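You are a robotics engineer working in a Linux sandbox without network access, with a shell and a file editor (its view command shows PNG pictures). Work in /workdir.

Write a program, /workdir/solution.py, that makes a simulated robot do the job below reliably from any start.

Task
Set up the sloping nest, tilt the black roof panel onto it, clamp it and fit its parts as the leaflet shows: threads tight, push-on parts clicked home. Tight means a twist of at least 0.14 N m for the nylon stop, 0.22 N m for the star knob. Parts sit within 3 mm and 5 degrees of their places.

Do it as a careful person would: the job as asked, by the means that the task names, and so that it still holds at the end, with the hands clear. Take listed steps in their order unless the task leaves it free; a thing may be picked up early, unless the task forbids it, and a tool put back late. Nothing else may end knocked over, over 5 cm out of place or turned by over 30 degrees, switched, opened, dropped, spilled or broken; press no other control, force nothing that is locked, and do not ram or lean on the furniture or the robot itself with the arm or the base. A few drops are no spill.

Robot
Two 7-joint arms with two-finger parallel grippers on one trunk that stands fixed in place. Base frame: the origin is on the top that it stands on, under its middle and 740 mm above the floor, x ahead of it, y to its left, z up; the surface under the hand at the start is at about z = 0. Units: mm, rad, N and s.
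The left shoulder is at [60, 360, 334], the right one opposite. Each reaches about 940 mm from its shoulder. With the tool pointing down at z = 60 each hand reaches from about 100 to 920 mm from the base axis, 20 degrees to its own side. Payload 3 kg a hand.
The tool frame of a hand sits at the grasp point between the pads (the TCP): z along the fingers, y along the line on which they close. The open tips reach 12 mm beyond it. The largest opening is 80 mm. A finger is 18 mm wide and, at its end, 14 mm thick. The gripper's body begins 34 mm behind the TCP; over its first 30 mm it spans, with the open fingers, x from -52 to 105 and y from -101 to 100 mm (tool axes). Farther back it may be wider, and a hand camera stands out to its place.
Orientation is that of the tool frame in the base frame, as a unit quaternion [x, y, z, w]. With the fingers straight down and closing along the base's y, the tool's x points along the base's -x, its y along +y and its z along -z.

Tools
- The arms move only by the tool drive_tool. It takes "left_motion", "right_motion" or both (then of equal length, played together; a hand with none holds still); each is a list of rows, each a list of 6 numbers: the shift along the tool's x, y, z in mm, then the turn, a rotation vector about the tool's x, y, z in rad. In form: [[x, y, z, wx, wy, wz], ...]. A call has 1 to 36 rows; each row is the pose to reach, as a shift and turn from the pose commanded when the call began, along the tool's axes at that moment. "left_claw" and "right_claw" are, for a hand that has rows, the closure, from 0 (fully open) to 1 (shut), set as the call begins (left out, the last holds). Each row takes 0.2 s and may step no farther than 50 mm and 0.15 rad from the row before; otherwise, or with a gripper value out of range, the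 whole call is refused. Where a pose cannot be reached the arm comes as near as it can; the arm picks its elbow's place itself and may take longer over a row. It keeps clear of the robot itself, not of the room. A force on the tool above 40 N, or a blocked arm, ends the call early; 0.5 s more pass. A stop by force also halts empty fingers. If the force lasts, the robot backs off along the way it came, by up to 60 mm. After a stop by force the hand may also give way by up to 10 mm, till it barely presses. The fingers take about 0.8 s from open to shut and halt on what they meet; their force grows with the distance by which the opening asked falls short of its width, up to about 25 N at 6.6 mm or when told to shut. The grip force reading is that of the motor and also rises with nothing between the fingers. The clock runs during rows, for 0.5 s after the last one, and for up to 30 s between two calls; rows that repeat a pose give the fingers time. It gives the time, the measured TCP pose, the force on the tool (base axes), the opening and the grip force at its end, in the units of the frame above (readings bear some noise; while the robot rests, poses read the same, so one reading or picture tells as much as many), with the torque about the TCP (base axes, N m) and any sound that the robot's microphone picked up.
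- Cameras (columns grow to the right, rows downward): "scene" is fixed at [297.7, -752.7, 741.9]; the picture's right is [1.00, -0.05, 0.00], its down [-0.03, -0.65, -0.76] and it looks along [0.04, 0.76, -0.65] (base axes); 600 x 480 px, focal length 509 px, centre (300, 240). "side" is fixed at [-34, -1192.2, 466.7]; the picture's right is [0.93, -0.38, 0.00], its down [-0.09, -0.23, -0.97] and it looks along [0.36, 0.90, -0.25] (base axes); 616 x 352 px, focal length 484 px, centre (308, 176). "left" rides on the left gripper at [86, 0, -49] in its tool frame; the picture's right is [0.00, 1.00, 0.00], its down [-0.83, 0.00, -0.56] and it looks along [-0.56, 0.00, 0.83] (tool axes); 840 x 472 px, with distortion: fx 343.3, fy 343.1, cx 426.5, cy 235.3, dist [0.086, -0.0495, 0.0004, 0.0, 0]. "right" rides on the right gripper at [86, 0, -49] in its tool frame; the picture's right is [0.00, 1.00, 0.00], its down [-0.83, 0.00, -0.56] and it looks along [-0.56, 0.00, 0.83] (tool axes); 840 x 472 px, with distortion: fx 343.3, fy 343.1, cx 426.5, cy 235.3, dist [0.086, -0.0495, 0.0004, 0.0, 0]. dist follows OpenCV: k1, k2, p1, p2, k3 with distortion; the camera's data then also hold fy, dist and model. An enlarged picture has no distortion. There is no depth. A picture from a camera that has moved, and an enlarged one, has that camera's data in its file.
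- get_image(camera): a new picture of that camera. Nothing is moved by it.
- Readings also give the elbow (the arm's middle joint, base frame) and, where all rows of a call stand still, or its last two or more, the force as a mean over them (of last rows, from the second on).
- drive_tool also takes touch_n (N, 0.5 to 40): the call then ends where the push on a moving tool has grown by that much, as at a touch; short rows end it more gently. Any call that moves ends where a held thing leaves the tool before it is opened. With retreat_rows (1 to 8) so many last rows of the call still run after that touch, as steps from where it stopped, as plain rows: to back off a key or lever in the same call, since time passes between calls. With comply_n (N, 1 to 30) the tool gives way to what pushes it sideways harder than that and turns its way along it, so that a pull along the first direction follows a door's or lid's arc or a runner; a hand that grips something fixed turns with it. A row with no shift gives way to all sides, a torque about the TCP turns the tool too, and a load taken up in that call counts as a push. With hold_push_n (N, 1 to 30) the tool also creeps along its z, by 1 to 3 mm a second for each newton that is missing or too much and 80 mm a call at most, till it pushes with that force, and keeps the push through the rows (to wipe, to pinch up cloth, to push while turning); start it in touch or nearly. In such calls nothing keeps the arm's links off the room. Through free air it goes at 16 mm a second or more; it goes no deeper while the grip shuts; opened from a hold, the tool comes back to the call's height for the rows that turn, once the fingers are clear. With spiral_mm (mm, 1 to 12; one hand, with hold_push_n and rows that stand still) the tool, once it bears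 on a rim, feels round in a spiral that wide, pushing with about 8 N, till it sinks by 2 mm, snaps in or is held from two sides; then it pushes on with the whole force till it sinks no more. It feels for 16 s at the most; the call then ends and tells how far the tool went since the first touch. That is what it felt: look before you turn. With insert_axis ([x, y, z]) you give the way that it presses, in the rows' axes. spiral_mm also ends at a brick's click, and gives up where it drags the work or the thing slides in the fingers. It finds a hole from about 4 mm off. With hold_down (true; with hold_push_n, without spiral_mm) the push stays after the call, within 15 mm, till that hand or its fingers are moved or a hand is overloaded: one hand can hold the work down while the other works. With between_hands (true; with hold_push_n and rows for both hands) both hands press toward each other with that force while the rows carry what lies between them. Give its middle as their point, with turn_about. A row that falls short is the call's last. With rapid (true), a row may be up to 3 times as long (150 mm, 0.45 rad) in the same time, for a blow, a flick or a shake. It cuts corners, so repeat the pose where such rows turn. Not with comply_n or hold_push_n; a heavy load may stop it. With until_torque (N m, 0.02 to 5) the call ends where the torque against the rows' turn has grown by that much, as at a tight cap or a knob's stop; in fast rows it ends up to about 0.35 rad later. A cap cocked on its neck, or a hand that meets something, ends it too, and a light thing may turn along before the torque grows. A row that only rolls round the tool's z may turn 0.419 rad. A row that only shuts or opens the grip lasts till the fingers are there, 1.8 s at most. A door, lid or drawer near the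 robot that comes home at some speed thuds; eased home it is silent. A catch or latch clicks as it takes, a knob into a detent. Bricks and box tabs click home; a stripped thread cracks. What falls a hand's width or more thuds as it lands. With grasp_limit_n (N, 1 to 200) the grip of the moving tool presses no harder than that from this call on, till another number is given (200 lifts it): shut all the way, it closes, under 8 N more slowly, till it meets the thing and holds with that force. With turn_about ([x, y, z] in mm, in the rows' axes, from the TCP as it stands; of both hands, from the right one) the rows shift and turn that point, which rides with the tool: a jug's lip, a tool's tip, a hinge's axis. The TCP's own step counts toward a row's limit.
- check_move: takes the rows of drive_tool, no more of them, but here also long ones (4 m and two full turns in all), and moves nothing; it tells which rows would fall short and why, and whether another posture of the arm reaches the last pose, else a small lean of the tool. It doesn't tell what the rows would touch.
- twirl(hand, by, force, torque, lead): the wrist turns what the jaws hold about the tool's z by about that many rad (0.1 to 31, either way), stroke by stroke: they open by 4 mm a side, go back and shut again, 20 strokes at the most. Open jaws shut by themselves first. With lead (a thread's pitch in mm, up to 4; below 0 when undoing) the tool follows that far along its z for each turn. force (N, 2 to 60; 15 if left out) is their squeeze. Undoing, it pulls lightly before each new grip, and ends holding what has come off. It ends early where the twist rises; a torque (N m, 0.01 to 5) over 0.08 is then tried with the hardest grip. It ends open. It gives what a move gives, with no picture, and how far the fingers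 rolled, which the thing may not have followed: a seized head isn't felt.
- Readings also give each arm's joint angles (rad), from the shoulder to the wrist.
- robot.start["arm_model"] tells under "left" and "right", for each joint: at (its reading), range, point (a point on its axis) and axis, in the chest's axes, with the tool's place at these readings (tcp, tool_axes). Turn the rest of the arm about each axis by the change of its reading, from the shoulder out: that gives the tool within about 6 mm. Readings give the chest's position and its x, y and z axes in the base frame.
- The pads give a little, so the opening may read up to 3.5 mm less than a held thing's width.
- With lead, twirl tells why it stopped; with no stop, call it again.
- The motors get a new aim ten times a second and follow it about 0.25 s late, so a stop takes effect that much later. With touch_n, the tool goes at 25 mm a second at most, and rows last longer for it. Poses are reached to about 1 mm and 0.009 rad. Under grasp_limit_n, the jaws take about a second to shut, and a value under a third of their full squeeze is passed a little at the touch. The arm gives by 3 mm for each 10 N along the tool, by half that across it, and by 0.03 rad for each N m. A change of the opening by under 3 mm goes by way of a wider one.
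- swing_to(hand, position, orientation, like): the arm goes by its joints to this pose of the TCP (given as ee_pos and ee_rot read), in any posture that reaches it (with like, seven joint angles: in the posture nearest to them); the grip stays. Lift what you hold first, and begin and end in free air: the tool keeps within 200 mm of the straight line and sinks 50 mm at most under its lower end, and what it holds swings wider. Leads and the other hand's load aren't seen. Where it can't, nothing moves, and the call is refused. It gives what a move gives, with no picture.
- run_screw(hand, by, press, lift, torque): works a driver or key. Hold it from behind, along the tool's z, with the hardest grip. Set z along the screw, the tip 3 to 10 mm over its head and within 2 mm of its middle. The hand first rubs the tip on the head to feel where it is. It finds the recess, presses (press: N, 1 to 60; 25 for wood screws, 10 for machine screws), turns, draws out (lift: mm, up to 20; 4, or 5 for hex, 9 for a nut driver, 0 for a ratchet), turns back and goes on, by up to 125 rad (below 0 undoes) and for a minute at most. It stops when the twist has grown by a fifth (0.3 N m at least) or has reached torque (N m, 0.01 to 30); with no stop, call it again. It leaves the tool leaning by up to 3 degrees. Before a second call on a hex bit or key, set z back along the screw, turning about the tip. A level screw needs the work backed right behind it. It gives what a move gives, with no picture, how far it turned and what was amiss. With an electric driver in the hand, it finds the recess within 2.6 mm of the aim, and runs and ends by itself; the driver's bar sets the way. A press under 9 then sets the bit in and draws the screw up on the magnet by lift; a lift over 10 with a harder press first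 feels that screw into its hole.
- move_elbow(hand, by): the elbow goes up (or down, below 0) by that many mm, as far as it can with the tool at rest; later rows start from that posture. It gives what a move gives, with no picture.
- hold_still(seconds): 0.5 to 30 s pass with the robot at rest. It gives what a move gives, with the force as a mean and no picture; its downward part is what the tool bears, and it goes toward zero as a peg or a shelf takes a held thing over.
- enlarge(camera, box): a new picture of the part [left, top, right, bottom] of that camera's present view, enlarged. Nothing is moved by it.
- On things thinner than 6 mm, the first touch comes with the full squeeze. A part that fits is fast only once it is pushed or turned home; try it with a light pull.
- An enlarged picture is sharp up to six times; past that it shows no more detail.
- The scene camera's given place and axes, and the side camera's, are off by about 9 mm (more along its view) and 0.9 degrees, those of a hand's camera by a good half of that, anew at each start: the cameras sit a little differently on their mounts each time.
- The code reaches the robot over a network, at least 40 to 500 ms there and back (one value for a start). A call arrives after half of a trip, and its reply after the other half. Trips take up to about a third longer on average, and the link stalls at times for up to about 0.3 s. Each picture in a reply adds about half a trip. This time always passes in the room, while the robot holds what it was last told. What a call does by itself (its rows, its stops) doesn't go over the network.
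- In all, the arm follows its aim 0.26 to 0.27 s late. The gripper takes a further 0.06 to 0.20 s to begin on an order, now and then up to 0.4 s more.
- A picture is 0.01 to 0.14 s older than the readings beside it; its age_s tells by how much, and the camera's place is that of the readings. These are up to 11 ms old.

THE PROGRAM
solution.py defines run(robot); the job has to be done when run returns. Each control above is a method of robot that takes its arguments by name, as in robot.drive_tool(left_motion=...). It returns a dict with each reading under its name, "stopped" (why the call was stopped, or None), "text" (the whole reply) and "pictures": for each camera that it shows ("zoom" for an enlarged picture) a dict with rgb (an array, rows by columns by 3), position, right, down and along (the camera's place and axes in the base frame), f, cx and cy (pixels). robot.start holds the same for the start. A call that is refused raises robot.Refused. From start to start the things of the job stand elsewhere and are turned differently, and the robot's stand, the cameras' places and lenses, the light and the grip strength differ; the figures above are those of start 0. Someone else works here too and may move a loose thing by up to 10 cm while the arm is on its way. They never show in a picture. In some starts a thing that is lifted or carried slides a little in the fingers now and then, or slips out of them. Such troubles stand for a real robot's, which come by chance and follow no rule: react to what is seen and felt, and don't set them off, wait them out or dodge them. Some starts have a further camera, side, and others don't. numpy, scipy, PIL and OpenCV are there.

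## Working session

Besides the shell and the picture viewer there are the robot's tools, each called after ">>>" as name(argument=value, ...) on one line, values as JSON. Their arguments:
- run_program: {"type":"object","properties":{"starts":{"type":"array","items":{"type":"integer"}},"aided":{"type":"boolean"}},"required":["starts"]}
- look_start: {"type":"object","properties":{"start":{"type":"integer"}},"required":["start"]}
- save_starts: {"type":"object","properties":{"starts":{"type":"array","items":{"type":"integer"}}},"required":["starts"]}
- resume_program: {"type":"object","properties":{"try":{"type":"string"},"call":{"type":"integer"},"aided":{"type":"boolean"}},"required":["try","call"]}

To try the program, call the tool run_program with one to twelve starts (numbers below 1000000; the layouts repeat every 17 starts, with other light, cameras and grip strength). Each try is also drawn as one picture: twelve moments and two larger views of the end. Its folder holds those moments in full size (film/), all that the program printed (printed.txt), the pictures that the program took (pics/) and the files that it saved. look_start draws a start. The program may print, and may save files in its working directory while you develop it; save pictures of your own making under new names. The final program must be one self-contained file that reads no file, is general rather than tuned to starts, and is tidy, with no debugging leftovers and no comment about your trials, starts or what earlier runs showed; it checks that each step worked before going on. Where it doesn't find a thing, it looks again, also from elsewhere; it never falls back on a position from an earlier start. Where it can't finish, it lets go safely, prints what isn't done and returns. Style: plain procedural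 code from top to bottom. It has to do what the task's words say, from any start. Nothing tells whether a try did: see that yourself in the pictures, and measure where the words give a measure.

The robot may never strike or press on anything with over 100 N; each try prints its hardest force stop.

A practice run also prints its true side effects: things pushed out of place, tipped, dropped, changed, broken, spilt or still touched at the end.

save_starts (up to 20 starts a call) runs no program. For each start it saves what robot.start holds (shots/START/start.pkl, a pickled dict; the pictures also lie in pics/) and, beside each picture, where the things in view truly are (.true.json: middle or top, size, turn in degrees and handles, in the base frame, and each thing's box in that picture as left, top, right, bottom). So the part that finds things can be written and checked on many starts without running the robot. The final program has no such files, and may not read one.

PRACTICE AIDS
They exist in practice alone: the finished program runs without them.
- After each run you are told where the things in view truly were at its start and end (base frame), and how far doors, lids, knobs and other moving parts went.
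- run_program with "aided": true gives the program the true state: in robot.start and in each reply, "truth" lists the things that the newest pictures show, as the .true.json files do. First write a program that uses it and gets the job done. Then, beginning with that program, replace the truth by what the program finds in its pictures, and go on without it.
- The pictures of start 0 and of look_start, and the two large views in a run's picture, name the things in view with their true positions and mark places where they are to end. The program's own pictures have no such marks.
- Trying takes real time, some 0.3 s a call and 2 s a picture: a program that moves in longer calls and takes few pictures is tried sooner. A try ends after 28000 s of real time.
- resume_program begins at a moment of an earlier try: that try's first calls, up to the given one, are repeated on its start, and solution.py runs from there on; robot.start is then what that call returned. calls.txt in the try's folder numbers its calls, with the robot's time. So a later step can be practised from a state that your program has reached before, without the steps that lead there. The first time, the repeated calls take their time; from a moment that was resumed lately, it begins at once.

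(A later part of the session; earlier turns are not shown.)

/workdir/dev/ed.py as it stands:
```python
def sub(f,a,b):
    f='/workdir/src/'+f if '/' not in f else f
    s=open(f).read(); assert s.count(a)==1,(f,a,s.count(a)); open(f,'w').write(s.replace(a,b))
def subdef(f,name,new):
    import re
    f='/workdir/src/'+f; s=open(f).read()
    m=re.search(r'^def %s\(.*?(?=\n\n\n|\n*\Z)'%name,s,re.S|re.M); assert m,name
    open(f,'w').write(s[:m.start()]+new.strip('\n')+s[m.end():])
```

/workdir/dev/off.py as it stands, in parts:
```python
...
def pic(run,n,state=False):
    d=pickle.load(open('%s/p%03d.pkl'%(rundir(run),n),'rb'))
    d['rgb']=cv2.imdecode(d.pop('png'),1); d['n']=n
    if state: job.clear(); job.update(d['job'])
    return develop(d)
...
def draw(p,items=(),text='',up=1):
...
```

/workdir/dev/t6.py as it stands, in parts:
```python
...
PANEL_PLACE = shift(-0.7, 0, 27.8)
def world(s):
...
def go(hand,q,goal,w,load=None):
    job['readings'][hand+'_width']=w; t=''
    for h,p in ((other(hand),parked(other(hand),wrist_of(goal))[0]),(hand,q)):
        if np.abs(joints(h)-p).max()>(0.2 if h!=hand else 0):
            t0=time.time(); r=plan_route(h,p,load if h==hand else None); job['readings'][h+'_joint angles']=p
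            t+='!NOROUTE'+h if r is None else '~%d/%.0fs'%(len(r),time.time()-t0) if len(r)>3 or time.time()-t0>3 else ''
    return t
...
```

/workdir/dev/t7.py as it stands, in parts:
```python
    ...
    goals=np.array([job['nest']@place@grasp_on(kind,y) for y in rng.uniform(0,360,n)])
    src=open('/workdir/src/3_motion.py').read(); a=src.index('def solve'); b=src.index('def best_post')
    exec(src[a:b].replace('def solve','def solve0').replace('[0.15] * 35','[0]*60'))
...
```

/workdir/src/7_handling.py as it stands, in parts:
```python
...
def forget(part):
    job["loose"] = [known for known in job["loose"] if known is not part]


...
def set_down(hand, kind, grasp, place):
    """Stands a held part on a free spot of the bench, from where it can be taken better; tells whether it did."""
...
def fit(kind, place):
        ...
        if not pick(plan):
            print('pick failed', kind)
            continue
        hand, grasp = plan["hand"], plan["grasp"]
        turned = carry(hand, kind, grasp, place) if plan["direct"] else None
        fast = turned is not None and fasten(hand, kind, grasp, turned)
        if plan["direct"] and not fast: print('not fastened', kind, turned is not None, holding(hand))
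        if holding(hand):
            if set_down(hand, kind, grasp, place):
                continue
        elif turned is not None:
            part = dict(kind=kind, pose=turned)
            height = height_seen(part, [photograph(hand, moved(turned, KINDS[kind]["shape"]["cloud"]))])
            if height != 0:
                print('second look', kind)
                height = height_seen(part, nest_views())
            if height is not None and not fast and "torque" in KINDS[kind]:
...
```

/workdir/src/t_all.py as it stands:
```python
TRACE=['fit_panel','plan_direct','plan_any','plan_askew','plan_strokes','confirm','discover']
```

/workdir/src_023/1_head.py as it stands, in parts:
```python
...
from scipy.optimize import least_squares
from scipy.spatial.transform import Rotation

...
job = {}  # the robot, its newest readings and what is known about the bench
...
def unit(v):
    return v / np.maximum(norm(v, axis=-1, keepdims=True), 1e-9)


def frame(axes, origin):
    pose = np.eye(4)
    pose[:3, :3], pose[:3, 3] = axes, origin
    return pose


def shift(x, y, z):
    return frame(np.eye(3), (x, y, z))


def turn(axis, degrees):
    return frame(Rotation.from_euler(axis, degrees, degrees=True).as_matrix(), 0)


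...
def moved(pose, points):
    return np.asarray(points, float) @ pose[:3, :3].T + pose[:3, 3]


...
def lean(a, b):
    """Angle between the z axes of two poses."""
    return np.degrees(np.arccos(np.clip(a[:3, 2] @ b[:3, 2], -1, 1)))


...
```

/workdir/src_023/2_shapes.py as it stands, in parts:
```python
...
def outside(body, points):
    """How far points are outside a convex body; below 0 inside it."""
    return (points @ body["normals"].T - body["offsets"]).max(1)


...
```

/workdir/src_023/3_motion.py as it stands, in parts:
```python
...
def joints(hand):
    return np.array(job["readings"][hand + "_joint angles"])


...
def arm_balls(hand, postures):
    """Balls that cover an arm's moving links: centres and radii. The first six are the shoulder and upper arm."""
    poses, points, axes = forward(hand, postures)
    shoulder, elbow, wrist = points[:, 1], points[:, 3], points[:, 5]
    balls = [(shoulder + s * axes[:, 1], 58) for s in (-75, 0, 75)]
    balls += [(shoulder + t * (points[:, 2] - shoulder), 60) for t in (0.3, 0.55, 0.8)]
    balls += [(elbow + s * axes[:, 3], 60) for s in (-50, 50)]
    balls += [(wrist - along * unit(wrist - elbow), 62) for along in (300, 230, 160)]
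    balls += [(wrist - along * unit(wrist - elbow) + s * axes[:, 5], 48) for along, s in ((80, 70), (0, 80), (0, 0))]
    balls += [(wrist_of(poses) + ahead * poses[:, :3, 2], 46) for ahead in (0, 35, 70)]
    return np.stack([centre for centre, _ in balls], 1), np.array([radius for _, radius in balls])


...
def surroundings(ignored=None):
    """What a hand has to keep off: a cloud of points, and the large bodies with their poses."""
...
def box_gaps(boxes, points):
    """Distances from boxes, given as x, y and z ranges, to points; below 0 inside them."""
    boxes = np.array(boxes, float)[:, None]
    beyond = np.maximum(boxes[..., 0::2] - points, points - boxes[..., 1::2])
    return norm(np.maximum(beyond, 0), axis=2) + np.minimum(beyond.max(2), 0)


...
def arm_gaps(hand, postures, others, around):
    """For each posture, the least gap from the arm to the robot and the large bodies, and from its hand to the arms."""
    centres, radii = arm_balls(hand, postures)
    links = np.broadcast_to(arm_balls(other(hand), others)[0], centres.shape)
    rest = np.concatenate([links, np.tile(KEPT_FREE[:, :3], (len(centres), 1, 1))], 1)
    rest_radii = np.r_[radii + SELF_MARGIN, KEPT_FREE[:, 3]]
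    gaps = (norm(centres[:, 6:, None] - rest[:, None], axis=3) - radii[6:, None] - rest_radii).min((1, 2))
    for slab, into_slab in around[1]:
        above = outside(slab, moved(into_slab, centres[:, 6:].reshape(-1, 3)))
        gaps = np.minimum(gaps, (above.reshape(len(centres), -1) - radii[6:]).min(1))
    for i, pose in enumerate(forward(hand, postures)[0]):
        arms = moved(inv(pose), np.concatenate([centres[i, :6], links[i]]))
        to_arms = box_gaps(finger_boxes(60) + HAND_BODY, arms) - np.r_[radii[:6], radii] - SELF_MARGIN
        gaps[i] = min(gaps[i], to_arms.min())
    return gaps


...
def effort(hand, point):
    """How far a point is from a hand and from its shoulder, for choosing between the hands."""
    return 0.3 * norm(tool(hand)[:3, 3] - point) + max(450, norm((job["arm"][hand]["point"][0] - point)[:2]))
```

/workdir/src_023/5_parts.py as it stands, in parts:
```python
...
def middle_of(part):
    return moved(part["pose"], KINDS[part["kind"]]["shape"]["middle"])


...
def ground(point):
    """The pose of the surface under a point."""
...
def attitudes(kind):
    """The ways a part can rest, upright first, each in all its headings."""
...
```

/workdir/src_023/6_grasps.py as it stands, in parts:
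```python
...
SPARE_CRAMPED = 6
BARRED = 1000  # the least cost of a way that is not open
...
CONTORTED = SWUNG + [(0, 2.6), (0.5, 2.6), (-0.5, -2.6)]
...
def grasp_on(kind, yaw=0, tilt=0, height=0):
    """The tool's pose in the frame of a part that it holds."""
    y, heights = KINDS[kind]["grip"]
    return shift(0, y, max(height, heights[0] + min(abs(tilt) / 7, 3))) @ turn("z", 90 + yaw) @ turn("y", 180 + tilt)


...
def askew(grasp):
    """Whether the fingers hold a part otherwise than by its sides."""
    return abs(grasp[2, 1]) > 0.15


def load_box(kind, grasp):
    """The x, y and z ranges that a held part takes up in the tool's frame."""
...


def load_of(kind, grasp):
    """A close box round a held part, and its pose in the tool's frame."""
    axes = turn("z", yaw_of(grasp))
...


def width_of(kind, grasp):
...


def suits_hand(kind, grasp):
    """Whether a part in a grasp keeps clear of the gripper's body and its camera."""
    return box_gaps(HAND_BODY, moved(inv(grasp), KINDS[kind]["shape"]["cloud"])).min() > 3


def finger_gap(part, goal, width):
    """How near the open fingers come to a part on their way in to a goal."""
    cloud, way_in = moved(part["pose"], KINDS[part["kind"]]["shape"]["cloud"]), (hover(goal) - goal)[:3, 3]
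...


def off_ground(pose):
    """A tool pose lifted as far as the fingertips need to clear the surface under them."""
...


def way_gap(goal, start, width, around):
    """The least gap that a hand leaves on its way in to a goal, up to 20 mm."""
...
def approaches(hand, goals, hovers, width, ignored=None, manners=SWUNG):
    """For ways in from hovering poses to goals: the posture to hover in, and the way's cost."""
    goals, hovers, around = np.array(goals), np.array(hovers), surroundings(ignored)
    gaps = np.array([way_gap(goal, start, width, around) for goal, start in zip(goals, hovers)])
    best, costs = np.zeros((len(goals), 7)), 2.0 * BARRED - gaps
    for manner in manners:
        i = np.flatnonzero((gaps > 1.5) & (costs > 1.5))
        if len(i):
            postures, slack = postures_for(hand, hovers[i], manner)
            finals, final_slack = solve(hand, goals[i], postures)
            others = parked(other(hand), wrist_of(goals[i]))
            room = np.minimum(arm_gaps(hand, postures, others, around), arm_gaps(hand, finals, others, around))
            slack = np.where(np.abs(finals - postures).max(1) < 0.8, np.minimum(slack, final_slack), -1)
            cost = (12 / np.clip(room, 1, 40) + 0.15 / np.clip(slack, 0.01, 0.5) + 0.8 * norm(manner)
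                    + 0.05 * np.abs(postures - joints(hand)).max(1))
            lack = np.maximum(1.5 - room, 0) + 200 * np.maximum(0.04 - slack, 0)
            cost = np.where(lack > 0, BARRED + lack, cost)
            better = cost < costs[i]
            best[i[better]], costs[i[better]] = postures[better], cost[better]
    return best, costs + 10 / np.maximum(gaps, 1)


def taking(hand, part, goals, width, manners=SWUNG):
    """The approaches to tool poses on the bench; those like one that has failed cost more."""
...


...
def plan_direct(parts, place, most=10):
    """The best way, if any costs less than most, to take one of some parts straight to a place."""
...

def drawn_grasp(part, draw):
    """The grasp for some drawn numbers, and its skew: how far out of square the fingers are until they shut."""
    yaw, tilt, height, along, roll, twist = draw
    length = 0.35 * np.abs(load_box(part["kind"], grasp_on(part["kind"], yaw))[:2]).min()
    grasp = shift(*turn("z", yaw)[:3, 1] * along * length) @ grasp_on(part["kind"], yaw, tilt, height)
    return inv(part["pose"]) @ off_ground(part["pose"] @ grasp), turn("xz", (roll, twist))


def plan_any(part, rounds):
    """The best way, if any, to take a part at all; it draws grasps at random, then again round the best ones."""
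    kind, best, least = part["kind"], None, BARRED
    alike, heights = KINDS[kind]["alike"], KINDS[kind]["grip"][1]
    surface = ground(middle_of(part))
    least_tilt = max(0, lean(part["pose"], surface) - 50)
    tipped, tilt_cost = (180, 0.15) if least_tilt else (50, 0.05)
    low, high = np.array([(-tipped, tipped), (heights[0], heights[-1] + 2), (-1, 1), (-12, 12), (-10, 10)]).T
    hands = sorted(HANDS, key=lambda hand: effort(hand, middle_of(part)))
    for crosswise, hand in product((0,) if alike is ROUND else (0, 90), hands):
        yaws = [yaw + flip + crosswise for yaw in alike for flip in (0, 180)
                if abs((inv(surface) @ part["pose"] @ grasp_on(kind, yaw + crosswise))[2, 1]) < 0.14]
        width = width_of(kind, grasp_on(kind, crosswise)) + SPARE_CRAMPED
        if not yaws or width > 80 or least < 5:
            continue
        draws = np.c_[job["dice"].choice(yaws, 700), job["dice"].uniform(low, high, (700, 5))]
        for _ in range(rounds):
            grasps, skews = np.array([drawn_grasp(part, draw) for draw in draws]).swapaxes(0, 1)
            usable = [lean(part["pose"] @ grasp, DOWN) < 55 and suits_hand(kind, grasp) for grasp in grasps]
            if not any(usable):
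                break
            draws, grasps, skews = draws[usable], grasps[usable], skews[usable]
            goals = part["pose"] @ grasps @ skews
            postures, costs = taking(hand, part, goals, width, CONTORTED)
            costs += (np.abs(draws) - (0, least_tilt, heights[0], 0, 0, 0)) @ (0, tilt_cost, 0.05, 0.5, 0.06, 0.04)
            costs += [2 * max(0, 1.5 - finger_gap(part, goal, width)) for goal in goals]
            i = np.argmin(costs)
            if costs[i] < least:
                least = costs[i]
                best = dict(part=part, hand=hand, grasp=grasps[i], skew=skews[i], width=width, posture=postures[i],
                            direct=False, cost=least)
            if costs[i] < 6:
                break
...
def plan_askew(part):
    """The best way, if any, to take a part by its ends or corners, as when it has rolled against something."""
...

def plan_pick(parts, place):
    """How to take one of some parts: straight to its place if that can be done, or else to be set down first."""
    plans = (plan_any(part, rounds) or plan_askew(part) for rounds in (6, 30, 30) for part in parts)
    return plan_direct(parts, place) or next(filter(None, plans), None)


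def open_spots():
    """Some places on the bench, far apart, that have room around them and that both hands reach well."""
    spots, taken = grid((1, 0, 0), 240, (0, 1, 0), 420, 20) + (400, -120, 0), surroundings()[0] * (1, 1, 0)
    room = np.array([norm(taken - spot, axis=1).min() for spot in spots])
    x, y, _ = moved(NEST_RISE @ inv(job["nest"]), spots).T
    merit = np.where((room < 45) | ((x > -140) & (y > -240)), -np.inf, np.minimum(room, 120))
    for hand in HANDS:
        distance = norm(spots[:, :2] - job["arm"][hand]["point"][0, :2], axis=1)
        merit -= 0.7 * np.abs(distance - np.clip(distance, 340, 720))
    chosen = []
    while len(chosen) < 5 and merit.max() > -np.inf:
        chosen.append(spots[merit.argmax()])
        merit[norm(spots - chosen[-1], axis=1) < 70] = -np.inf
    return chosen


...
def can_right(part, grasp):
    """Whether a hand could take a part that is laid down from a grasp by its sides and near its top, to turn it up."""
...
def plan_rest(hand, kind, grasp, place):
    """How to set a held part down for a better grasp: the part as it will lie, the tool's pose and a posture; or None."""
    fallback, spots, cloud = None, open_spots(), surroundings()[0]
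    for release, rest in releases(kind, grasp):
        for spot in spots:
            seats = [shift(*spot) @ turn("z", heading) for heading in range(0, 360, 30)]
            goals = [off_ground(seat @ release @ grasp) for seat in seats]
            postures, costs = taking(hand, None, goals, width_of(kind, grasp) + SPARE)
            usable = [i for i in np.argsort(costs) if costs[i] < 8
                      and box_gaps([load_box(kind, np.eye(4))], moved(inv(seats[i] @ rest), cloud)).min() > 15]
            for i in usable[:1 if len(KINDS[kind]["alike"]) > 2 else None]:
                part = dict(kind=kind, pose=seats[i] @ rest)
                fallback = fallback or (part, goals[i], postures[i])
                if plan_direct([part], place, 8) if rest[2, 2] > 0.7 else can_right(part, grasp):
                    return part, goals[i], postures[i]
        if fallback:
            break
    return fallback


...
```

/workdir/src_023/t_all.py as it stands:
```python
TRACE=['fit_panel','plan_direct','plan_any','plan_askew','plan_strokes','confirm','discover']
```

View /workdir/v/a.png

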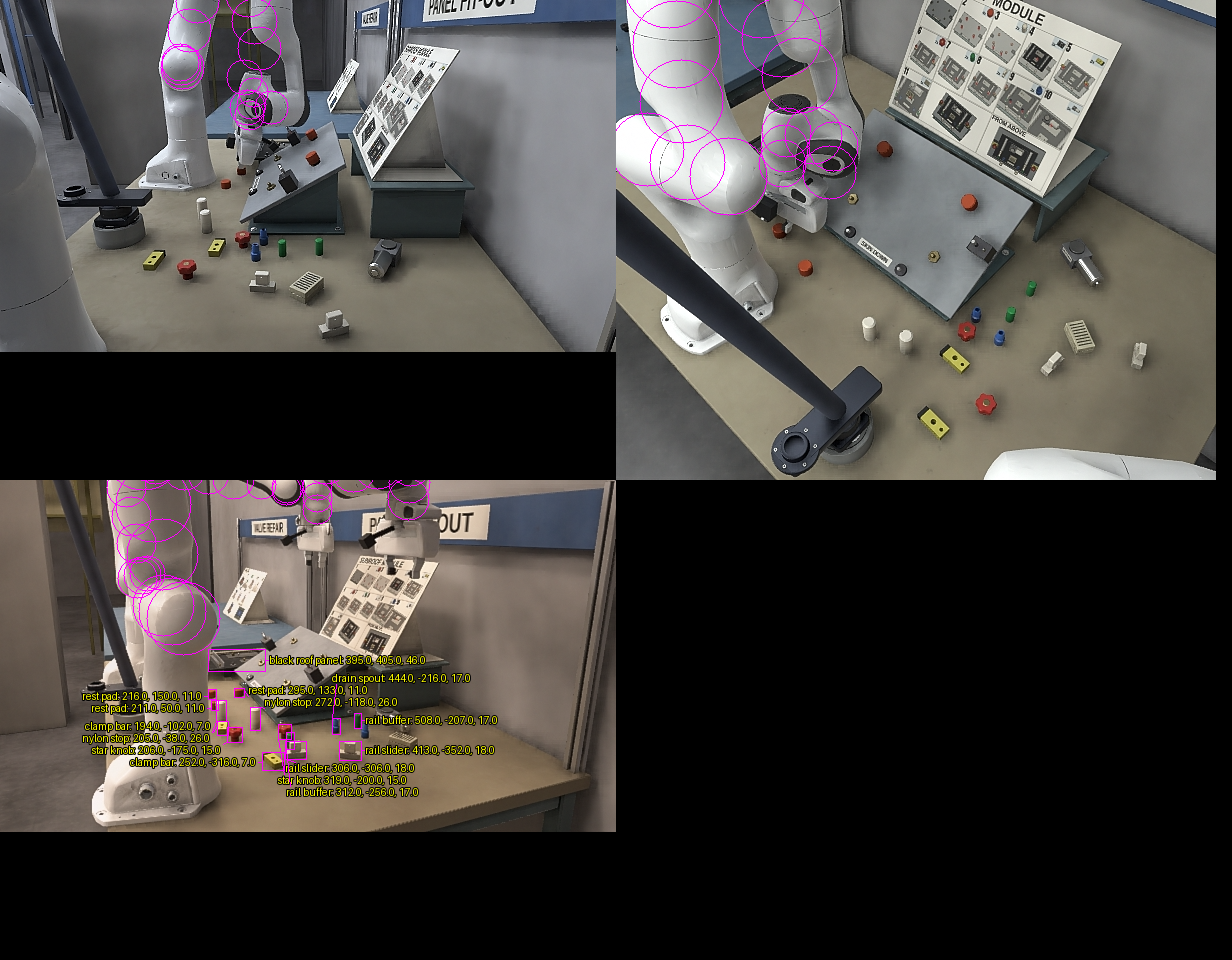

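```bash
cd /workdir; python - <<'E'
exec(open('dev/ed.py').read())
sub('3_motion.py','''    balls += [(wrist - along * unit(wrist - elbow) + s * axes[:, 5], 48) for along, s in ((80, 70), (0, 80), (0, 0))]
''','''    inward = axes[:, 5] * job["arm"][hand]["axis"][0, 2]  # the side to which the forearm bulges
    balls += [(wrist - along * unit(wrist - elbow) + s * inward, 50) for along, s in ((80, 70), (0, 80), (0, 40), (0, 0))]
''')
sub('3_motion.py','''    """For each posture, the least gap from the arm to the robot and the large bodies, and from its hand to the arms."""''',
'''    """For each posture, the least gap from the arm to the robot and the surroundings, and from its hand to the arms."""''')
sub('3_motion.py','''    for slab, into_slab in around[1]:
        above = outside(slab, moved(into_slab, centres[:, 6:].reshape(-1, 3)))
        gaps = np.minimum(gaps, (above.reshape(len(centres), -1) - radii[6:]).min(1))
''','''    (cloud, slabs), outer = around, centres[:, 6:].reshape(-1, 3)
    free = [outside(slab, moved(into_slab, outer)) for slab, into_slab in slabs]
    free.append(KDTree(cloud, balanced_tree=False).query(outer, distance_upper_bound=120)[0] - 12)
    gaps = np.minimum(gaps, (np.min(free, 0).reshape(len(centres), -1) - radii[6:]).min(1))
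''')
sub('1_head.py','from scipy.spatial.transform','from scipy.spatial import KDTree\nfrom scipy.spatial.transform')
E
cat > /tmp/q.py <<'E'
exec(open('/workdir/dev/off.py').read().split("if __name__")[0])
import time
p=pic('023_start211',28,True); a=surroundings(); print(len(a[0]))
q=[[-0.321, 0.349, 0.422, 2.845, 2.405, -0.332, 1.117]]
t=time.time()
for i in range(20): g=arm_gaps('left',np.array(q),joints('right'),a)
print(g,(time.time()-t)/20)
t=time.time()
for i in range(20): KDTree(a[0],balanced_tree=False)
print((time.time()-t)/20)
E
python /tmp/q.py; cat dev/t15.py; grep -h CANNOT runs/02[13]*/log.txt | cut -c1-420 | sed 's/no clear posture reaches the last pose/NCP/'
```

```text
7619
[-11.83] 0.0019563794136047362
0.0009226441383361816
"""fallen parts: how many regrasps until a direct plan"""
exec(open('/workdir/dev/t6.py').read().split("#MAIN")[0])
rng=np.random.default_rng(int(sys.argv[2]))
s=int(sys.argv[1])
for kind in (sys.argv[3:] or KINDS):
  for poses in attitudes(kind)[1:]:
    world(s); t0=time.time()
    allsteps=[(k,job['nest']@p) for k,p in NEST_STEPS+CLAMP_STEPS]+[(k,job['nest']@PANEL_PLACE@p) for k,p in PANEL_STEPS]
    for n,(k,place) in enumerate(allsteps):
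        if n==6: job['panel']=job['nest']@PANEL_PLACE
        if k==kind and (n==len(allsteps)-1 or allsteps[n+1][0]!=kind): break
        forget([p for p in job['loose'] if p['kind']==k][0]); job['fitted'].append(dict(kind=k,pose=place))
    part=[p for p in job['loose'] if p['kind']==kind][0]; cloud=surroundings(part)[0]; c=part['pose'][:2,3].copy()
    for _ in range(200):
        part['pose']=shift(*c+rng.normal(size=2)*35,0)@poses[rng.integers(len(poses))]
        if box_gaps([load_box(kind,np.eye(4))],moved(inv(part['pose']),cloud)).min()>12 and (np.abs(moved(NEST_RISE@inv(job['nest']),middle_of(part))[:2])>(135,220)).any(): break
    txt='%s %s:'%(kind.split()[-1],[int(x) for x in np.r_[part['pose'][:2,3],Rotation.from_matrix(poses[0][:3,:3]).as_rotvec(degrees=True)[:2]]])
    for k in range(6):
        parts=[p for p in job['loose'] if p['kind']==kind]
        plan=plan_pick(parts,place)
        if not plan: txt+='NOPICK'; break
        part,hand,grasp,q=(plan[k] for k in ('part','hand','grasp','posture'))
        txt+=go(hand,q,part['pose']@grasp,plan['width']); forget(part)
        txt+=' '+hand[0].upper()+'%.0f'%(lean(grasp,DOWN)*np.sign(grasp[2,0]))+'w%.0f(%.0f)'%(plan['width'],plan['cost'])
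        if plan['direct']: txt+=' ok'; break
        rest=plan_rest(hand,kind,grasp,place)
        if not rest: txt+='NOREST'; break
        txt+=go(hand,rest[2],rest[1],30,load_of(kind,grasp))
        txt+='>%.0f/%.0f'%(lean(rest[0]['pose'],np.eye(4)),lean(rest[1]@inv(grasp),np.eye(4))); job['loose'].append(rest[0])
    else: txt+=' FAIL'
    print(txt,'%.0fs'%(time.time()-t0),flush=True)
149 build/fit/pick CANNOT ["right hand would fall short: row 5 (row 5: the arm would meet the robot's body; short by 11.0 mm and 0.0 rad; NCP from here; it does with the tool turned by [-0.14, 0.192, 0.122] rad about the base axes)"] <[177.1 294.9  26.1] [-171.7   29.2  -53.3]> [ 1.08  0.61  0.36  2.03  0.84  0.11 -1.66]
180 build/fit/pick CANNOT ["right hand would fall short: row 5 (row 5: the arm would meet the robot's body; short by 8.0 mm and 0.0 rad; NCP from here; it does with the tool turned by [-0.14, 0.087, 0.192] rad about the base axes)"] <[176.3 295.8  25.5] [157.5 -49.  147.8]> [1.22 0.61 0.08 1.98 1.83 0.59 0.36]
230 build/fit/pick CANNOT ["right hand would fall short: row 5 (row 5: the arm would meet the robot's body; short by 7.0 mm and 0.0 rad; NCP from here; it does with the tool turned by [-0.14, 0.175, 0.14] rad about the base axes)"] <[176.  294.3  26.1] [-169.5   32.   -53.2]> [ 0.82  0.69  0.61  2.11  0.44 -0.06 -1.39]
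```

```bash
cd /workdir; cat > dev/t26.py <<'E'
"""SEED N: lying parts that rolled until they met something; can they be picked and righted?"""
exec(open('/workdir/dev/t6.py').read().split("#MAIN")[0])
seed=int(sys.argv[1]); only=[int(x) for x in sys.argv[3:]]
for case in only or range(int(sys.argv[2])):
    rng=np.random.default_rng([seed,case]); s=int(rng.integers(17)); kind=rng.choice(['rest pad']*4+['nylon stop']*2+['star knob','rail buffer','drain spout'])
    world(s); t0=time.time()
    allsteps=[(k,job['nest']@p) for k,p in NEST_STEPS+CLAMP_STEPS]+[(k,job['nest']@PANEL_PLACE@p) for k,p in PANEL_STEPS]
    last=rng.choice([n for n,(k,_) in enumerate(allsteps) if k==kind])
    for n,(k,place) in enumerate(allsteps):
        if n==6: job['panel']=job['nest']@PANEL_PLACE
        if k==kind and (n==len(allsteps)-1 or allsteps[n+1][0]!=kind): break
        L=[p for p in job['loose'] if p['kind']==k]; forget(L[rng.integers(len(L))]); job['fitted'].append(dict(kind=k,pose=place))
    L=[p for p in job['loose'] if p['kind']==kind]
    if not L: continue
    part=L[0]; cloud=np.concatenate([surroundings(part)[0]]+[t['point'] for t in TRUNK]); cloud=cloud[cloud[:,2]<60]; c=part['pose'][:2,3].copy(); poses=attitudes(kind)[-1]
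    free=lambda P: min(outside(b,moved(inv(P),cloud)).min() for b in KINDS[kind]['shape']['solids'])>1 and min(outside(t,moved(P,KINDS[kind]['shape']['cloud'])).min() for t in TRUNK)>1
    for _ in range(300):
        P=shift(*c,0)@poses[rng.integers(len(poses))]; way=unit(np.cross(P[:3,2],(0,0,1)))*rng.choice((-1,1))
        if not free(P): continue
        for d in range(0,120,2):
            if not free(shift(*way*(d+2))@P): break
        else: continue
        break
    part['pose']=shift(*way*d)@P
    txt='%d L%d %s %s h%.0f:'%(case,s,kind.split()[-1],(middle_of(part)[:2]).round().astype(int),np.degrees(np.arctan2(P[1,2],P[0,2])))
    for k in range(7):
        parts=[p for p in job['loose'] if p['kind']==kind]
        plan=plan_pick(parts,place)
        if not plan: txt+='NOPICK'; break
        part,hand,grasp,q=(plan[k] for k in ('part','hand','grasp','posture')); kd=part['kind']
        txt+=go(hand,q,part['pose']@grasp,plan['width']); forget(part)
        txt+=' '+('' if kd==kind else '['+kd+']')+hand[0].upper()+'%.0f'%lean(grasp,DOWN)+'z%.0f(%.0f)'%(grasp[2,3],plan['cost'])+'E'*int(askew(grasp))
        if plan['direct']: txt+=' ok'; break
        rest=plan_rest(hand,kd,grasp,place if kd==kind else None)
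        if not rest: txt+='NOREST'; break
        txt+=go(hand,rest[2],rest[1],30,load_of(kd,grasp))
        txt+='>%.0f'%lean(rest[0]['pose'],np.eye(4)); job['loose'].append(rest[0])
    else: txt+=' FAIL'
    print(txt,'%.0fs'%(time.time()-t0),flush=True)
E
export OMP_NUM_THREADS=1; (timeout 560 python dev/t26.py 1 24 > /tmp/a.txt 2>&1 &); timeout 560 python dev/t26.py 2 24 > /tmp/b.txt 2>&1; cat /tmp/a.txt /tmp/b.txt | wc -l;  grep -v " ok" /tmp/a.txt /tmp/b.txt
```

```text
38
/tmp/a.txt:1 L8 pad [104 274] h-120:NOPICK 24s
/tmp/a.txt:3 L7 pad [256 298] h-90:NOPICK 34s
/tmp/a.txt:4 L10 pad [118 292] h10:NOPICK 26s
/tmp/a.txt:5 L14 pad [151 356] h50:NOPICK 28s
/tmp/a.txt:6 L12 pad [149 356] h-130:NOPICK 26s
/tmp/a.txt:7 L13 pad [306 291] h-110:NOPICK 37s
/tmp/a.txt:11 L15 pad [305 269] h-100:NOPICK 34s
/tmp/a.txt:22 L1 pad [254  94] h60:NOPICK 40s
/tmp/b.txt:0 L14 pad [252 330] h120:NOPICK 35s
/tmp/b.txt:1 L5 spout [ 375 -150] h180:NOPICK 47s
/tmp/b.txt:2 L8 buffer [407 -51] h170:NOPICK 50s
/tmp/b.txt:4 L14 stop [ 99 257] h-150:NOPICK 27s
/tmp/b.txt:6 L3 buffer [439 -58] h120:NOPICK 59s
/tmp/b.txt:11 L9 pad [244 -73] h-160:NOPICK 40s
/tmp/b.txt:12 L9 buffer [ 379 -103] h160:NOPICK 49s
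/tmp/b.txt:14 L14 pad [131 411] h-90:NOPICK 24s
```

```bash
cd /workdir; python - <<'E'
exec(open('dev/ed.py').read())
subdef('6_grasps.py','suits_hand','''
def suits_hand(kind, grasp):
    """Whether a part in a grasp lies well between the pads, and clear of the gripper's body and its camera."""
    form = KINDS[kind]["shape"]
    return (min(outside(body, moved(grasp, [(0, 0, 6)]))[0] for body in form["solids"]) < 1
            and box_gaps(HAND_BODY, moved(inv(grasp), form["cloud"])).min() > 3)
''')
subdef('6_grasps.py','drawn_grasp','''
def drawn_grasp(part, draw):
    """The grasp for some drawn numbers, and its skew: how far out of square the fingers are until they shut."""
    kind, (yaw, tilt, higher, along, roll, twist) = part["kind"], draw
    length = 0.35 * np.abs(load_box(kind, grasp_on(kind, yaw))[:2]).min()
    grasp = shift(*turn("z", yaw)[:2, 1] * along * length, higher) @ grasp_on(kind, yaw, tilt)
    return inv(part["pose"]) @ off_ground(part["pose"] @ grasp), turn("xz", (roll, twist))
''')
sub('6_grasps.py','''    tipped, tilt_cost = (180, 0.15) if least_tilt else (50, 0.05)
    low, high = np.array([(-tipped, tipped), (heights[0], heights[-1] + 2), (-1, 1), (-12, 12), (-10, 10)]).T
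''','''    tipped, lowest, tilt_cost = (180, -heights[0] - 7, 0.15) if least_tilt else (50, 0, 0.05)
    low, high = np.array([(-tipped, tipped), (lowest, heights[-1] + 2 - heights[0]), (-1, 1), (-12, 12), (-10, 10)]).T
''')
sub('6_grasps.py','(0, least_tilt, heights[0], 0, 0, 0)','(0, least_tilt, 0, 0, 0, 0)')
subdef('6_grasps.py','plan_pick','''
def plan_pick(parts, place):
    """How to take one of some parts straight to its place, or else to set it down first, or a part that hems it in."""
    def distance(known):
        return min(norm(middle_of(known) - middle_of(part)) for part in parts)

    neighbours = sorted((known for known in job["loose"] if 0 < distance(known) < 110), key=distance)
    plans = (plan_any(part, rounds) or plan_askew(part)
             for some, rounds in ((parts, 6), (parts, 30), (neighbours, 6), (parts, 40)) for part in some)
    return plan_direct(parts, place) or next(filter(None, plans), None)
''')
sub('6_grasps.py','''                if plan_direct([part], place, 8) if rest[2, 2] > 0.7 else can_right(part, grasp):''',
'''                if place is None or (plan_direct([part], place, 8) if rest[2, 2] > 0.7 else can_right(part, grasp)):''')
sub('7_handling.py','''            if set_down(hand, kind, grasp, place):''','''            if set_down(hand, plan["part"]["kind"], grasp, place if plan["part"]["kind"] == kind else None):''')
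E
export OMP_NUM_THREADS=1; (timeout 570 python dev/t26.py 1 24 3 7 11 22 1 4 5 6 > /tmp/a.txt 2>&1 &); timeout 570 python dev/t26.py 2 24 0 1 2 6 11 12 > /tmp/b.txt 2>&1; cat /tmp/a.txt /tmp/b.txt
```

```text
3 L7 pad [256 298] h-90:NOPICK 29s
7 L13 pad [306 291] h-110:NOPICK 35s
11 L15 pad [305 269] h-100:NOPICK 35s
22 L1 pad [254  94] h60: [nylon stop]L26z31(4)>0 R104z10(12)E>90 R42z12(4)>0 R0z16(4) ok 48s
1 L8 pad [104 274] h-120:NOPICK 18s
4 L10 pad [118 292] h10:NOPICK 22s
5 L14 pad [151 356] h50:NOPICK 25s
6 L12 pad [149 356] h-130:NOPICK 28s
0 L14 pad [252 330] h120:NOPICK 30s
1 L5 spout [ 375 -150] h180:NOPICK 43s
2 L8 buffer [407 -51] h170: [drain spout]R22z25(3)>0NOPICK 75s
6 L3 buffer [439 -58] h120: [drain spout]R2z21(2)>0 [drain spout]R23z19(5)>0NOPICK 118s
11 L9 pad [244 -73] h-160: [star knob]L8z27(3)>0 R47z21(5)>0 R0z16(4) ok 35s
12 L9 buffer [ 379 -103] h160: [drain spout]R36z25(6)>0NOPICK 90s
```

```bash
cd /workdir; python - <<'E'
exec(open('dev/ed.py').read())
import re
s=open('src/6_grasps.py').read()
a=s.index('def drawn_grasp'); b=s.index('def open_spots')
new='''def holds(part, by_sides):
    """Frames in a part along whose y the fingers can close as it lies: across its sides, or its ends and corners."""
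    kind, spec = part["kind"], KINDS[part["kind"]]
    level = inv(part["pose"]) @ frame(ground(middle_of(part))[:3, :3], middle_of(part))
    yaws = sorted({(yaw + quarter) % 360 for yaw in spec["alike"] for quarter in (0, 90, 180, 270)})
    frames = ([grasp_on(kind, yaw) @ DOWN for yaw in yaws] if by_sides
              else [level @ turn("z", heading) for heading in range(0, 360, 10)])
    return [hold for hold in frames if abs(hold[:3, 1] @ level[:3, 2]) < 0.14 and width_of(kind, hold) < 80 - SPARE_CRAMPED]


def drawn_grasp(part, frames, draw):
    """The grasp for some drawn numbers, and its skew: how far out of square the fingers are until they shut."""
    hold, (tilt, higher, along, roll, twist) = frames[int(draw[0])], draw[1:]
    along *= np.abs(load_box(part["kind"], hold)[:2]).min()
    grasp = hold @ shift(along, 0, higher + min(abs(tilt) / 7, 3)) @ turn("y", 180 + tilt)
    return inv(part["pose"]) @ off_ground(part["pose"] @ grasp), turn("xz", (roll, twist))


def plan_any(part, by_sides, rounds):
    """The best way, if any, to take a part at all; it draws grasps at random, then again round the best ones."""
    kind, frames, best, least = part["kind"], holds(part, by_sides), None, BARRED
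    heights, least_tilt = KINDS[kind]["grip"][1], by_sides * max(0, lean(part["pose"], ground(middle_of(part))) - 50)
    tipped, lowest, tilt_cost = (180, -heights[0] - 7, 0.15) if least_tilt else (53, 0, 0.05)
    highest, aside = (heights[-1] + 2 - heights[0], 0.35) if by_sides else (16, 1.3)
    low, high = np.array([(-tipped, tipped), (lowest, highest), (-aside, aside), (-12, 12), (-10, 10)]).T
    for hand in sorted(HANDS, key=lambda hand: effort(hand, middle_of(part))):
        if not frames or least < 5:
            break
        draws = np.c_[job["dice"].integers(len(frames), size=900), job["dice"].uniform(low, high, (900, 5))]
        for _ in range(rounds):
            grasps, skews = np.array([drawn_grasp(part, frames, draw) for draw in draws]).swapaxes(0, 1)
            usable = [lean(part["pose"] @ grasp, DOWN) < 55 and suits_hand(kind, grasp) for grasp in grasps]
            if not any(usable):
                break
            draws, grasps, skews = draws[usable], grasps[usable], skews[usable]
            goals, widths = part["pose"] @ grasps @ skews, [width_of(kind, grasp) + SPARE_CRAMPED for grasp in grasps]
            postures, costs = taking(hand, part, goals, widths, CONTORTED)
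            costs += np.abs(draws) @ (0, tilt_cost, 0.12, 1.5, 0.06, 0.04) - 0.07 * draws[:, 2] - tilt_cost * least_tilt
            costs += [2 * max(0, 1.5 - finger_gap(part, goal, width)) + (width - 30) / (40 if by_sides else 5)
                      for goal, width in zip(goals, widths)]
            i = np.argmin(costs)
            if costs[i] < least:
                least = costs[i]
                best = dict(part=part, hand=hand, grasp=grasps[i], skew=skews[i], width=widths[i], posture=postures[i],
                            direct=False, cost=least)
            if costs[i] < 6:
                break
            draws = draws[np.argsort(costs)]
            best_of_each_hold = np.sort(np.unique(draws[:, 0], return_index=True)[1])
            draws = np.repeat(np.r_[draws[:8], draws[best_of_each_hold[:14]]], 8, 0)
            scatter = np.outer(np.arange(len(draws)) % 8 / 5, (5, 1.5, 0.14, 3, 5))
            draws[:, 1:] = np.clip(job["dice"].normal(draws[:, 1:], scatter), low, high)
    return best


def plan_pick(parts, place):
    """How to take one of some parts straight to its place, or else to set it down first, or a part that hems it in."""
    def distance(known):
        return min(norm(middle_of(known) - middle_of(part)) for part in parts)

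    neighbours = sorted((known for known in job["loose"] if 0 < distance(known) < 110), key=distance)
    plans = (plan_any(part, by_sides, rounds) for some, rounds in ((parts, 6), (parts, 30), (neighbours, 6), (parts, 40))
             for by_sides in (True, False) for part in some)
    return plan_direct(parts, place) or next(filter(None, plans), None)


'''
s=s[:a]+new+s[b:]
open('src/6_grasps.py','w').write(s)
sub('6_grasps.py','''    gaps = np.array([way_gap(goal, start, width, around) for goal, start in zip(goals, hovers)])
''','''    gaps = np.array([way_gap(*way, around) for way in zip(goals, hovers, np.broadcast_to(width, len(goals)))])
''')
E
sed -i "s/'plan_askew',//" src/t_all.py src/t_stress.py
export OMP_NUM_THREADS=1; (timeout 570 python dev/t26.py 1 24 3 7 11 22 1 4 5 6 > /tmp/a.txt 2>&1 &); timeout 570 python dev/t26.py 2 24 0 1 2 6 11 12 > /tmp/b.txt 2>&1; cat /tmp/a.txt /tmp/b.txt
```

```text
3 L7 pad [256 298] h-90: R90z11(6)E>90 L54z22(6)>0 R0z16(4) ok 29s
7 L13 pad [306 291] h-110: R90z11(5)E>90 L41z22(5)>0 L0z16(4) ok 27s
11 L15 pad [305 269] h-100: R86z12(6)E>88 L80z18(10)>90 L73z19(8)>90 R49z26(5)>0 L0z16(4) ok 53s
22 L1 pad [254  94] h60: R98z9(6)E>90 R53z21(6)>0 R0z16(4) ok 34s
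1 L8 pad [104 274] h-120: R73z21(11)E>87 R34z20(4)>0 R0z16(4) ok 22s
4 L10 pad [118 292] h10:NOPICK 40s
5 L14 pad [151 356] h50:NOPICK 44s
6 L12 pad [149 356] h-130:NOPICK 44s
0 L14 pad [252 330] h120: R87z15(8)E~4/0s>94 R48z22(5)>0 R0z16(4) ok 23s
1 L5 spout [ 375 -150] h180: L98z16(10)E>98 R47z22(3)>0 R0z20(4) ok 30s
2 L8 buffer [407 -51] h170: [drain spout]R20z20(3)>0NOPICK 130s
6 L3 buffer [439 -58] h120: R121z-2(6)E~4/1s>93 L47z35(4)>0 L0z36(4) ok 29s
11 L9 pad [244 -73] h-160: R81z20(8)E>88 R73z19(8)>0 R0z16(4) ok 27s
12 L9 buffer [ 379 -103] h160: [drain spout]L35z20(6)>0NOPICK 119s
```

```bash
cd /workdir; sed -i 's/if by_sides else (16, 1.3)/if by_sides else (8, 1.3)/' src/6_grasps.py
export OMP_NUM_THREADS=1; (python dev/t6.py 1 7 14 4 9 10 3 > /tmp/a.txt 2>&1; python dev/t15.py 9 1 > /tmp/c.txt 2>&1;  python dev/t26.py 1 24 3 7 11 22 1 > /tmp/e.txt 2>&1 ) & python dev/t6.py 0 2 5 11 16 12 13 15 8 6 > /tmp/b.txt 2>&1; python dev/t15.py 2 2 > /tmp/d.txt 2>&1; python dev/t26.py 2 24 0 1 6 11 > /tmp/f.txt 2>&1;  python dev/t21.py "023_start213:35:rest pad" >> /tmp/f.txt 2>&1; wait; cat /tmp/[a-f].txt
```

```text
Still running in the background as job /tmp/bash_jobs.1000/9ee7fdd8208a (pid 8663).
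```

```bash
sleep 200; cat /tmp/[a-f].txt | cut -c1-200
```

```text
1 [380. 200.] pad:L13(8)f~6/3s>[ 620 -140]R pad:R2>[ 620 -140]R sto:R15[0,60]q0.72 sto:Rq0.61 bar:L30(9) kno:R15q0.65 kno:Lq0.53 buf:~4/1sR30 spo:~4/1sR38>[ 320 -140]R15 115s
7 [380. 200.] pad:R11>[ 500 -220]L pad:R35(8)>[ 500 -220]R pad:L15(10)f~4/0s>[ 500 -220]R sto:R15[0,60]q0.72 sto:Rq0.61 kno:R30q0.80 kno:L15(7)q0.88 spo:R30f 131s
14 [380. 200.] pad:R30(8) pad:L(11)f>[440 -80]R sto:R15[0,60]q0.72 sto:Rq0.61 bar:R(9) kno:R15q0.61 kno:Lq0.53 buf:R30~4/1s 82s
4 [380. 100.] sto:Rq0.65 sto:Lq0.48 bar:R30(8) bar:L2>[160  21]R kno:R30q1.37 kno:Lq0.62 52s
9 [380. 100.] pad:R19>[ 480 -220]R sto:Rq0.66 sto:R30q1.14 bar:R15f kno:R15fq0.46 kno:Lq0.62 spo:R37>[ 400 -260]R 75s
10 [380. 100.] sto:Rq0.65 sto:L30q1.00 bar:R30(9) bar:L19>[160   1]L kno:R15q1.08 kno:Lq0.62 57s
3 [430. 150.] sto:Rq0.64 sto:Rq0.53 bar:R15(7) bar:R41>[179 -40]L kno:Rq0.94 kno:Lq0.52 buf:R30f spo:R30(9)~4/1s 56s
0 [430.  50.] sto:Rq0.56 sto:Lq0.47 bar:R15f bar:L1>[181  40]R kno:R30q1.29 kno:L15q1.00 48s
2 [430.  50.] sto:Rq0.56 sto:Lq0.47 bar:L6>[179  40]R kno:R15fq0.67 kno:Lq0.64 spo:R30~4/1s 70s
5 [430.  50.] sto:Lq0.34 sto:Lq0.47 bar:L1>[181  40]R bar:L53(7)>[181  40]R kno:R30q1.24 kno:Lq0.64 72s
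11 [430.  50.] sto:Lq0.34 sto:L30q1.08 kno:R30q1.24 kno:Lq0.64 66s
16 [430.  50.] sto:Lq0.33 sto:Lq0.49 bar:R15f kno:R15fq0.67 kno:L30q1.15 53s
12 [430. 100.] sto:R15q0.49 sto:R38>[200  60]Rq0.49 bar:L(9) kno:Rq0.85 kno:Lq0.58 buf:R30f spo:R30~4/1s 77s
13 [430. 100.] sto:Rq0.61 sto:Rq0.48 bar:R28>[179   0]R bar:L5>[180  -1]R kno:R15q1.07 kno:Lq0.58 48s
15 [430. 100.] sto:Rq0.62 sto:Lq0.43 bar:R13>[181 -40]L kno:R15q0.72 kno:Lq0.58 40s
8 [430. 150.] sto:Rq0.64 sto:Lq0.38 kno:Rq0.95 kno:Lq0.53 48s
6 [430. 150.] sto:Rq0.69 sto:R30q0.95 kno:R15q1.23 kno:L30q1.06 45s
pad [221, 51, 180, 0]: L-141w34(6)>90/112 R-81w34(9)>90/90 R-52w34(5)>0/15 R-0w38(4) ok 34s
pad [224, -6, 0, 89]: R93w32(3)>93/93 R-78w34(8)>90/90 R-44w34(5)>0/15 R-0w38(4) ok 26s
stop [143, 66, 180, 0]: R-136w30(5)>90/105 R-76w30(9)>90/90 R-69w30(7)>90/90 R-37w30(4)>0/0 L-0w34(4) ok 49s
stop [123, 99, 0, 89]: R-89w30(12)>90/90 R-39w30(5)>0/0 L-0w34(4) ok 24s
bar [184, -193, 180, 0]: L-149w28(6)>180/180 R-132w28(4)~4/0s>90/99 R-40w28(3)>0/15 R-0w32(4) ok 14s
bar [166, -191, 0, 89]: L-47w60(6)>0/15 R-0w32(4) ok 9s
bar [182, -186, 0, -89]: L57w60(6)>0/15 L-0w32(4) ok 8s
bar [223, -278, 89, 0]: R-43w28(4)>0/15 L-0w32(4) ok 3s
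bar [119, -189, -89, 0]: R-36w28(3)>0/15 R-0w32(4) ok 4s
knob [269, -156, 180, 0]: L-131w37(6)>90/95 R-74w37(8)>90/90 R-39w37(5)>0/0 L-0w41(3) ok 29s
knob [349, -207, 0, 89]: L-97w41(13)>90/90 R-42w41(4)>0/9 L-0w41(3) ok 16s
knob [276, -171, 0, 69]: L-39w41(5)>0/0 L-0w41(3) ok 6s
buffer [366, -254, 180, 0]: L-138w22(5)>90/105 R71w22(8)>0/7 R-0w26(4) ok 27s
buffer [315, -265, 0, 89]: R-40w22(6)>0/7 R-0w26(4) ok 13s
slider [410, -395, 180, 0]: L147w22(6)>90/90 R-36w22(2)>0/0 L-0w26(4) ok 10s
slider [429, -393, 0, 89]: R-42w50(4)>0/0 L-0w26(4) ok 4s
slider [476, -347, 0, -89]: R-41w50(5)>0/7 L-0w26(4) ok 8s
slider [458, -438, 89, 0]: R-43w22(2)>0/0 L-0w26(4) ok 4s
slider [408, -364, -89, 0]: R-36w22(4)>0/0 L-0w26(4) ok 4s
Traceback (most recent call last):
  File "/workdir/dev/t15.py", line 13, in <module>
    part=[p for p in job['loose'] if p['kind']==kind][0]; cloud=surroundings(part)[0]; c=part['pose'][:2,3].copy()
         ~~~~~~~~~~~~~~~~~~~~~~~~~~~~~~~~~~~~~~~~~~~~^^^
IndexError: list index out of range
pad [265, 17, 180, 0]: R-152w34(11)>180/180 R-132w34(4)>90/101 R-49w34(6)>0/15 R-0w38(4) ok 34s
pad [170, 109, 0, 89]: R-42w34(5)>0/15 R-0w38(4) ok 8s
stop [264, -56, 180, 0]: L-148w30(5)>90/120 R-39w30(4)>0/0 R-0w34(3) ok 23s
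stop [292, -22, 0, 89]: L-90w58(9)>90/90 R-41w30(5)>0/0 R-0w34(3) ok 39s
bar [159, -162, 180, 0]: L-127w60(5)>90/100 R-41w60(6)>0/15 R-0w32(4) ok 14s
bar [179, -154, 0, 89]: L-41w60(5)>0/15 R-0w32(4) ok 8s
bar [188, -216, 0, -89]: L-51w60(6)>0/15 R-0w32(4) ok 7s
bar [222, -176, 89, 0]: R-43w28(4)>0/15 R-0w32(4) ok 5s
bar [196, -219, -89, 0]: R-54w28(5)>0/30 R-0w32(4) ok 4s
knob [328, -176, 180, 0]: L-130w41(6)>90/96 R-45w41(5)>0/9 L-0w41(4) ok 22s
knob [247, -288, 0, 89]: L-87w41(10)>90/90 L-58w41(6)>0/19 L-0w41(4) ok 22s
knob [344, -244, 0, 69]: L-22w41(5)>0/0 L-0w41(4) ok 10s
buffer [415, -271, 180, 0]: R-135w22(6)>90/105 L-40w22(5)>0/7 R-0w26(4) ok 36s
buffer [397, -268, 0, 89]: L-81w22(10)>90/90 L-43w22(4)>0/0 R-0w26(4) ok 28s
slider [336, -337, 180, 0]: R-131w22(4)>90/90 R-39w22(3)>0/0 R-0w26(4) ok 8s
slider [367, -266, 0, 89]: L99w50(13)>90/90 R-37w50(5)>0/0 R-0w26(4) ok 18s
slider [344, -359, 0, -89]: L-39w50(5)>0/0 R-0w26(4) ok 7s
slider [403, -314, 89, 0]: R-43w22(2)>0/0 R-0w26(4) ok 4s
slider [327, -289, -89, 0]: L-49w22(4)>0/15 R-0w26(4) ok 9s
spout [413, -228, 180, 0]: R-130w25(4)>90/102 L-43w25(4)>0/9 R-0w29(4) ok 21s
spout [407, -164, 0, 89]: R-38w25(4)~4/2s>0/9 R-0w29(4) ok 16s
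motor [531, -268, 180, 0]: R-139w50(6)>90/90 L-37w50(2)>0/0 R-0w54(4) ok 16s
motor [628, -223, 0, 89]: R90w38(6)>90/90 R90w38(5)>90/90 R-90w38(4)>90/90 R90w38(4)>90/90 R90w38(4)>90/90 R90w38(4)>90/90 FAIL 32s
motor [517, -279, 0, -89]: R90w46(6)>90/90 R91w46(5)>91/91 L-91w47(6)>92/92 R92w47(6)>91/91 R92w47(6)>91/91 R91w47(5)>91/91 FAIL 50s
motor [581, -278, 89, 0]: R83w50(11)~4/2s>0/15 R-0w54(4) ok 10s
motor [495, -181, -89, 0]: R-36w50(3)>0/0 R-0w54(4) ok 3s
box [515, -320, 180, 0]: R-130w40(6)>90/90 R-38w40(5)>0/15 R-0w44(4) ok 13s
box [487, -345, 0, 89]: R-43w62(4)>0/15 R-0w44(4) ok 4s
box [499, -419, 0, -89]: R-36w62(6)>0/15 R-0w44(4) ok 8s
box [563, -358, 89, 0]: R-43w40(3)>0/15 R-0w44(4) ok 5s
box [529, -371, -89, 0]: R-36w40(2)>0/15 R-0w44(4) ok 4s
3 L7 pad [256 298] h-90: R90z11(5)E>90 R53z23(6)>0 R0z16(4) ok 30s
7 L13 pad [306 291] h-110: R90z11(4)E>90 L41z22(5)>0 L0z16(4) ok 29s
11 L15 pad [305 269] h-100: R88z14(5)E>88 L82z18(10)>90 L73z22(8)>90 R49z19(4)>0 L0z16(4) ok 50s
22 L1 pad [254  94] h60: L89z5(8)E>89 R83z20(10)>90 R39z20(3)>0 R0z16(4) ok 39s
1 L8 pad [104 274] h-120: R73z21(10)ENOREST 37s
0 L14 pad [252 330] h120: R87z16(7)E>87 R44z20(5)>0 R0z16(4) ok 71s
1 L5 spout [ 375 -150] h180: L98z16(10)E>98 R47z22(3)>0 R0z20(4) ok 31s
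6 L3 buffer [439 -58] h120: R118z-1(7)E~4/1s>90 L40z37(3)>0 L0z36(4) ok 29s
11 L9 pad [244 -73] h-160: R81z19(8)E>88 R72z18(8)>0 R0z16(4) ok 29s
023_start213:35:rest pad<[272.2 157.8  14. ] [175.3  90.  -11.3]> R54w35(12)>0/0<[ 260.  -340.     0.1] [  0.   0. 150.]> L-15w38(4) ok [379.55  99.87] 24s
```

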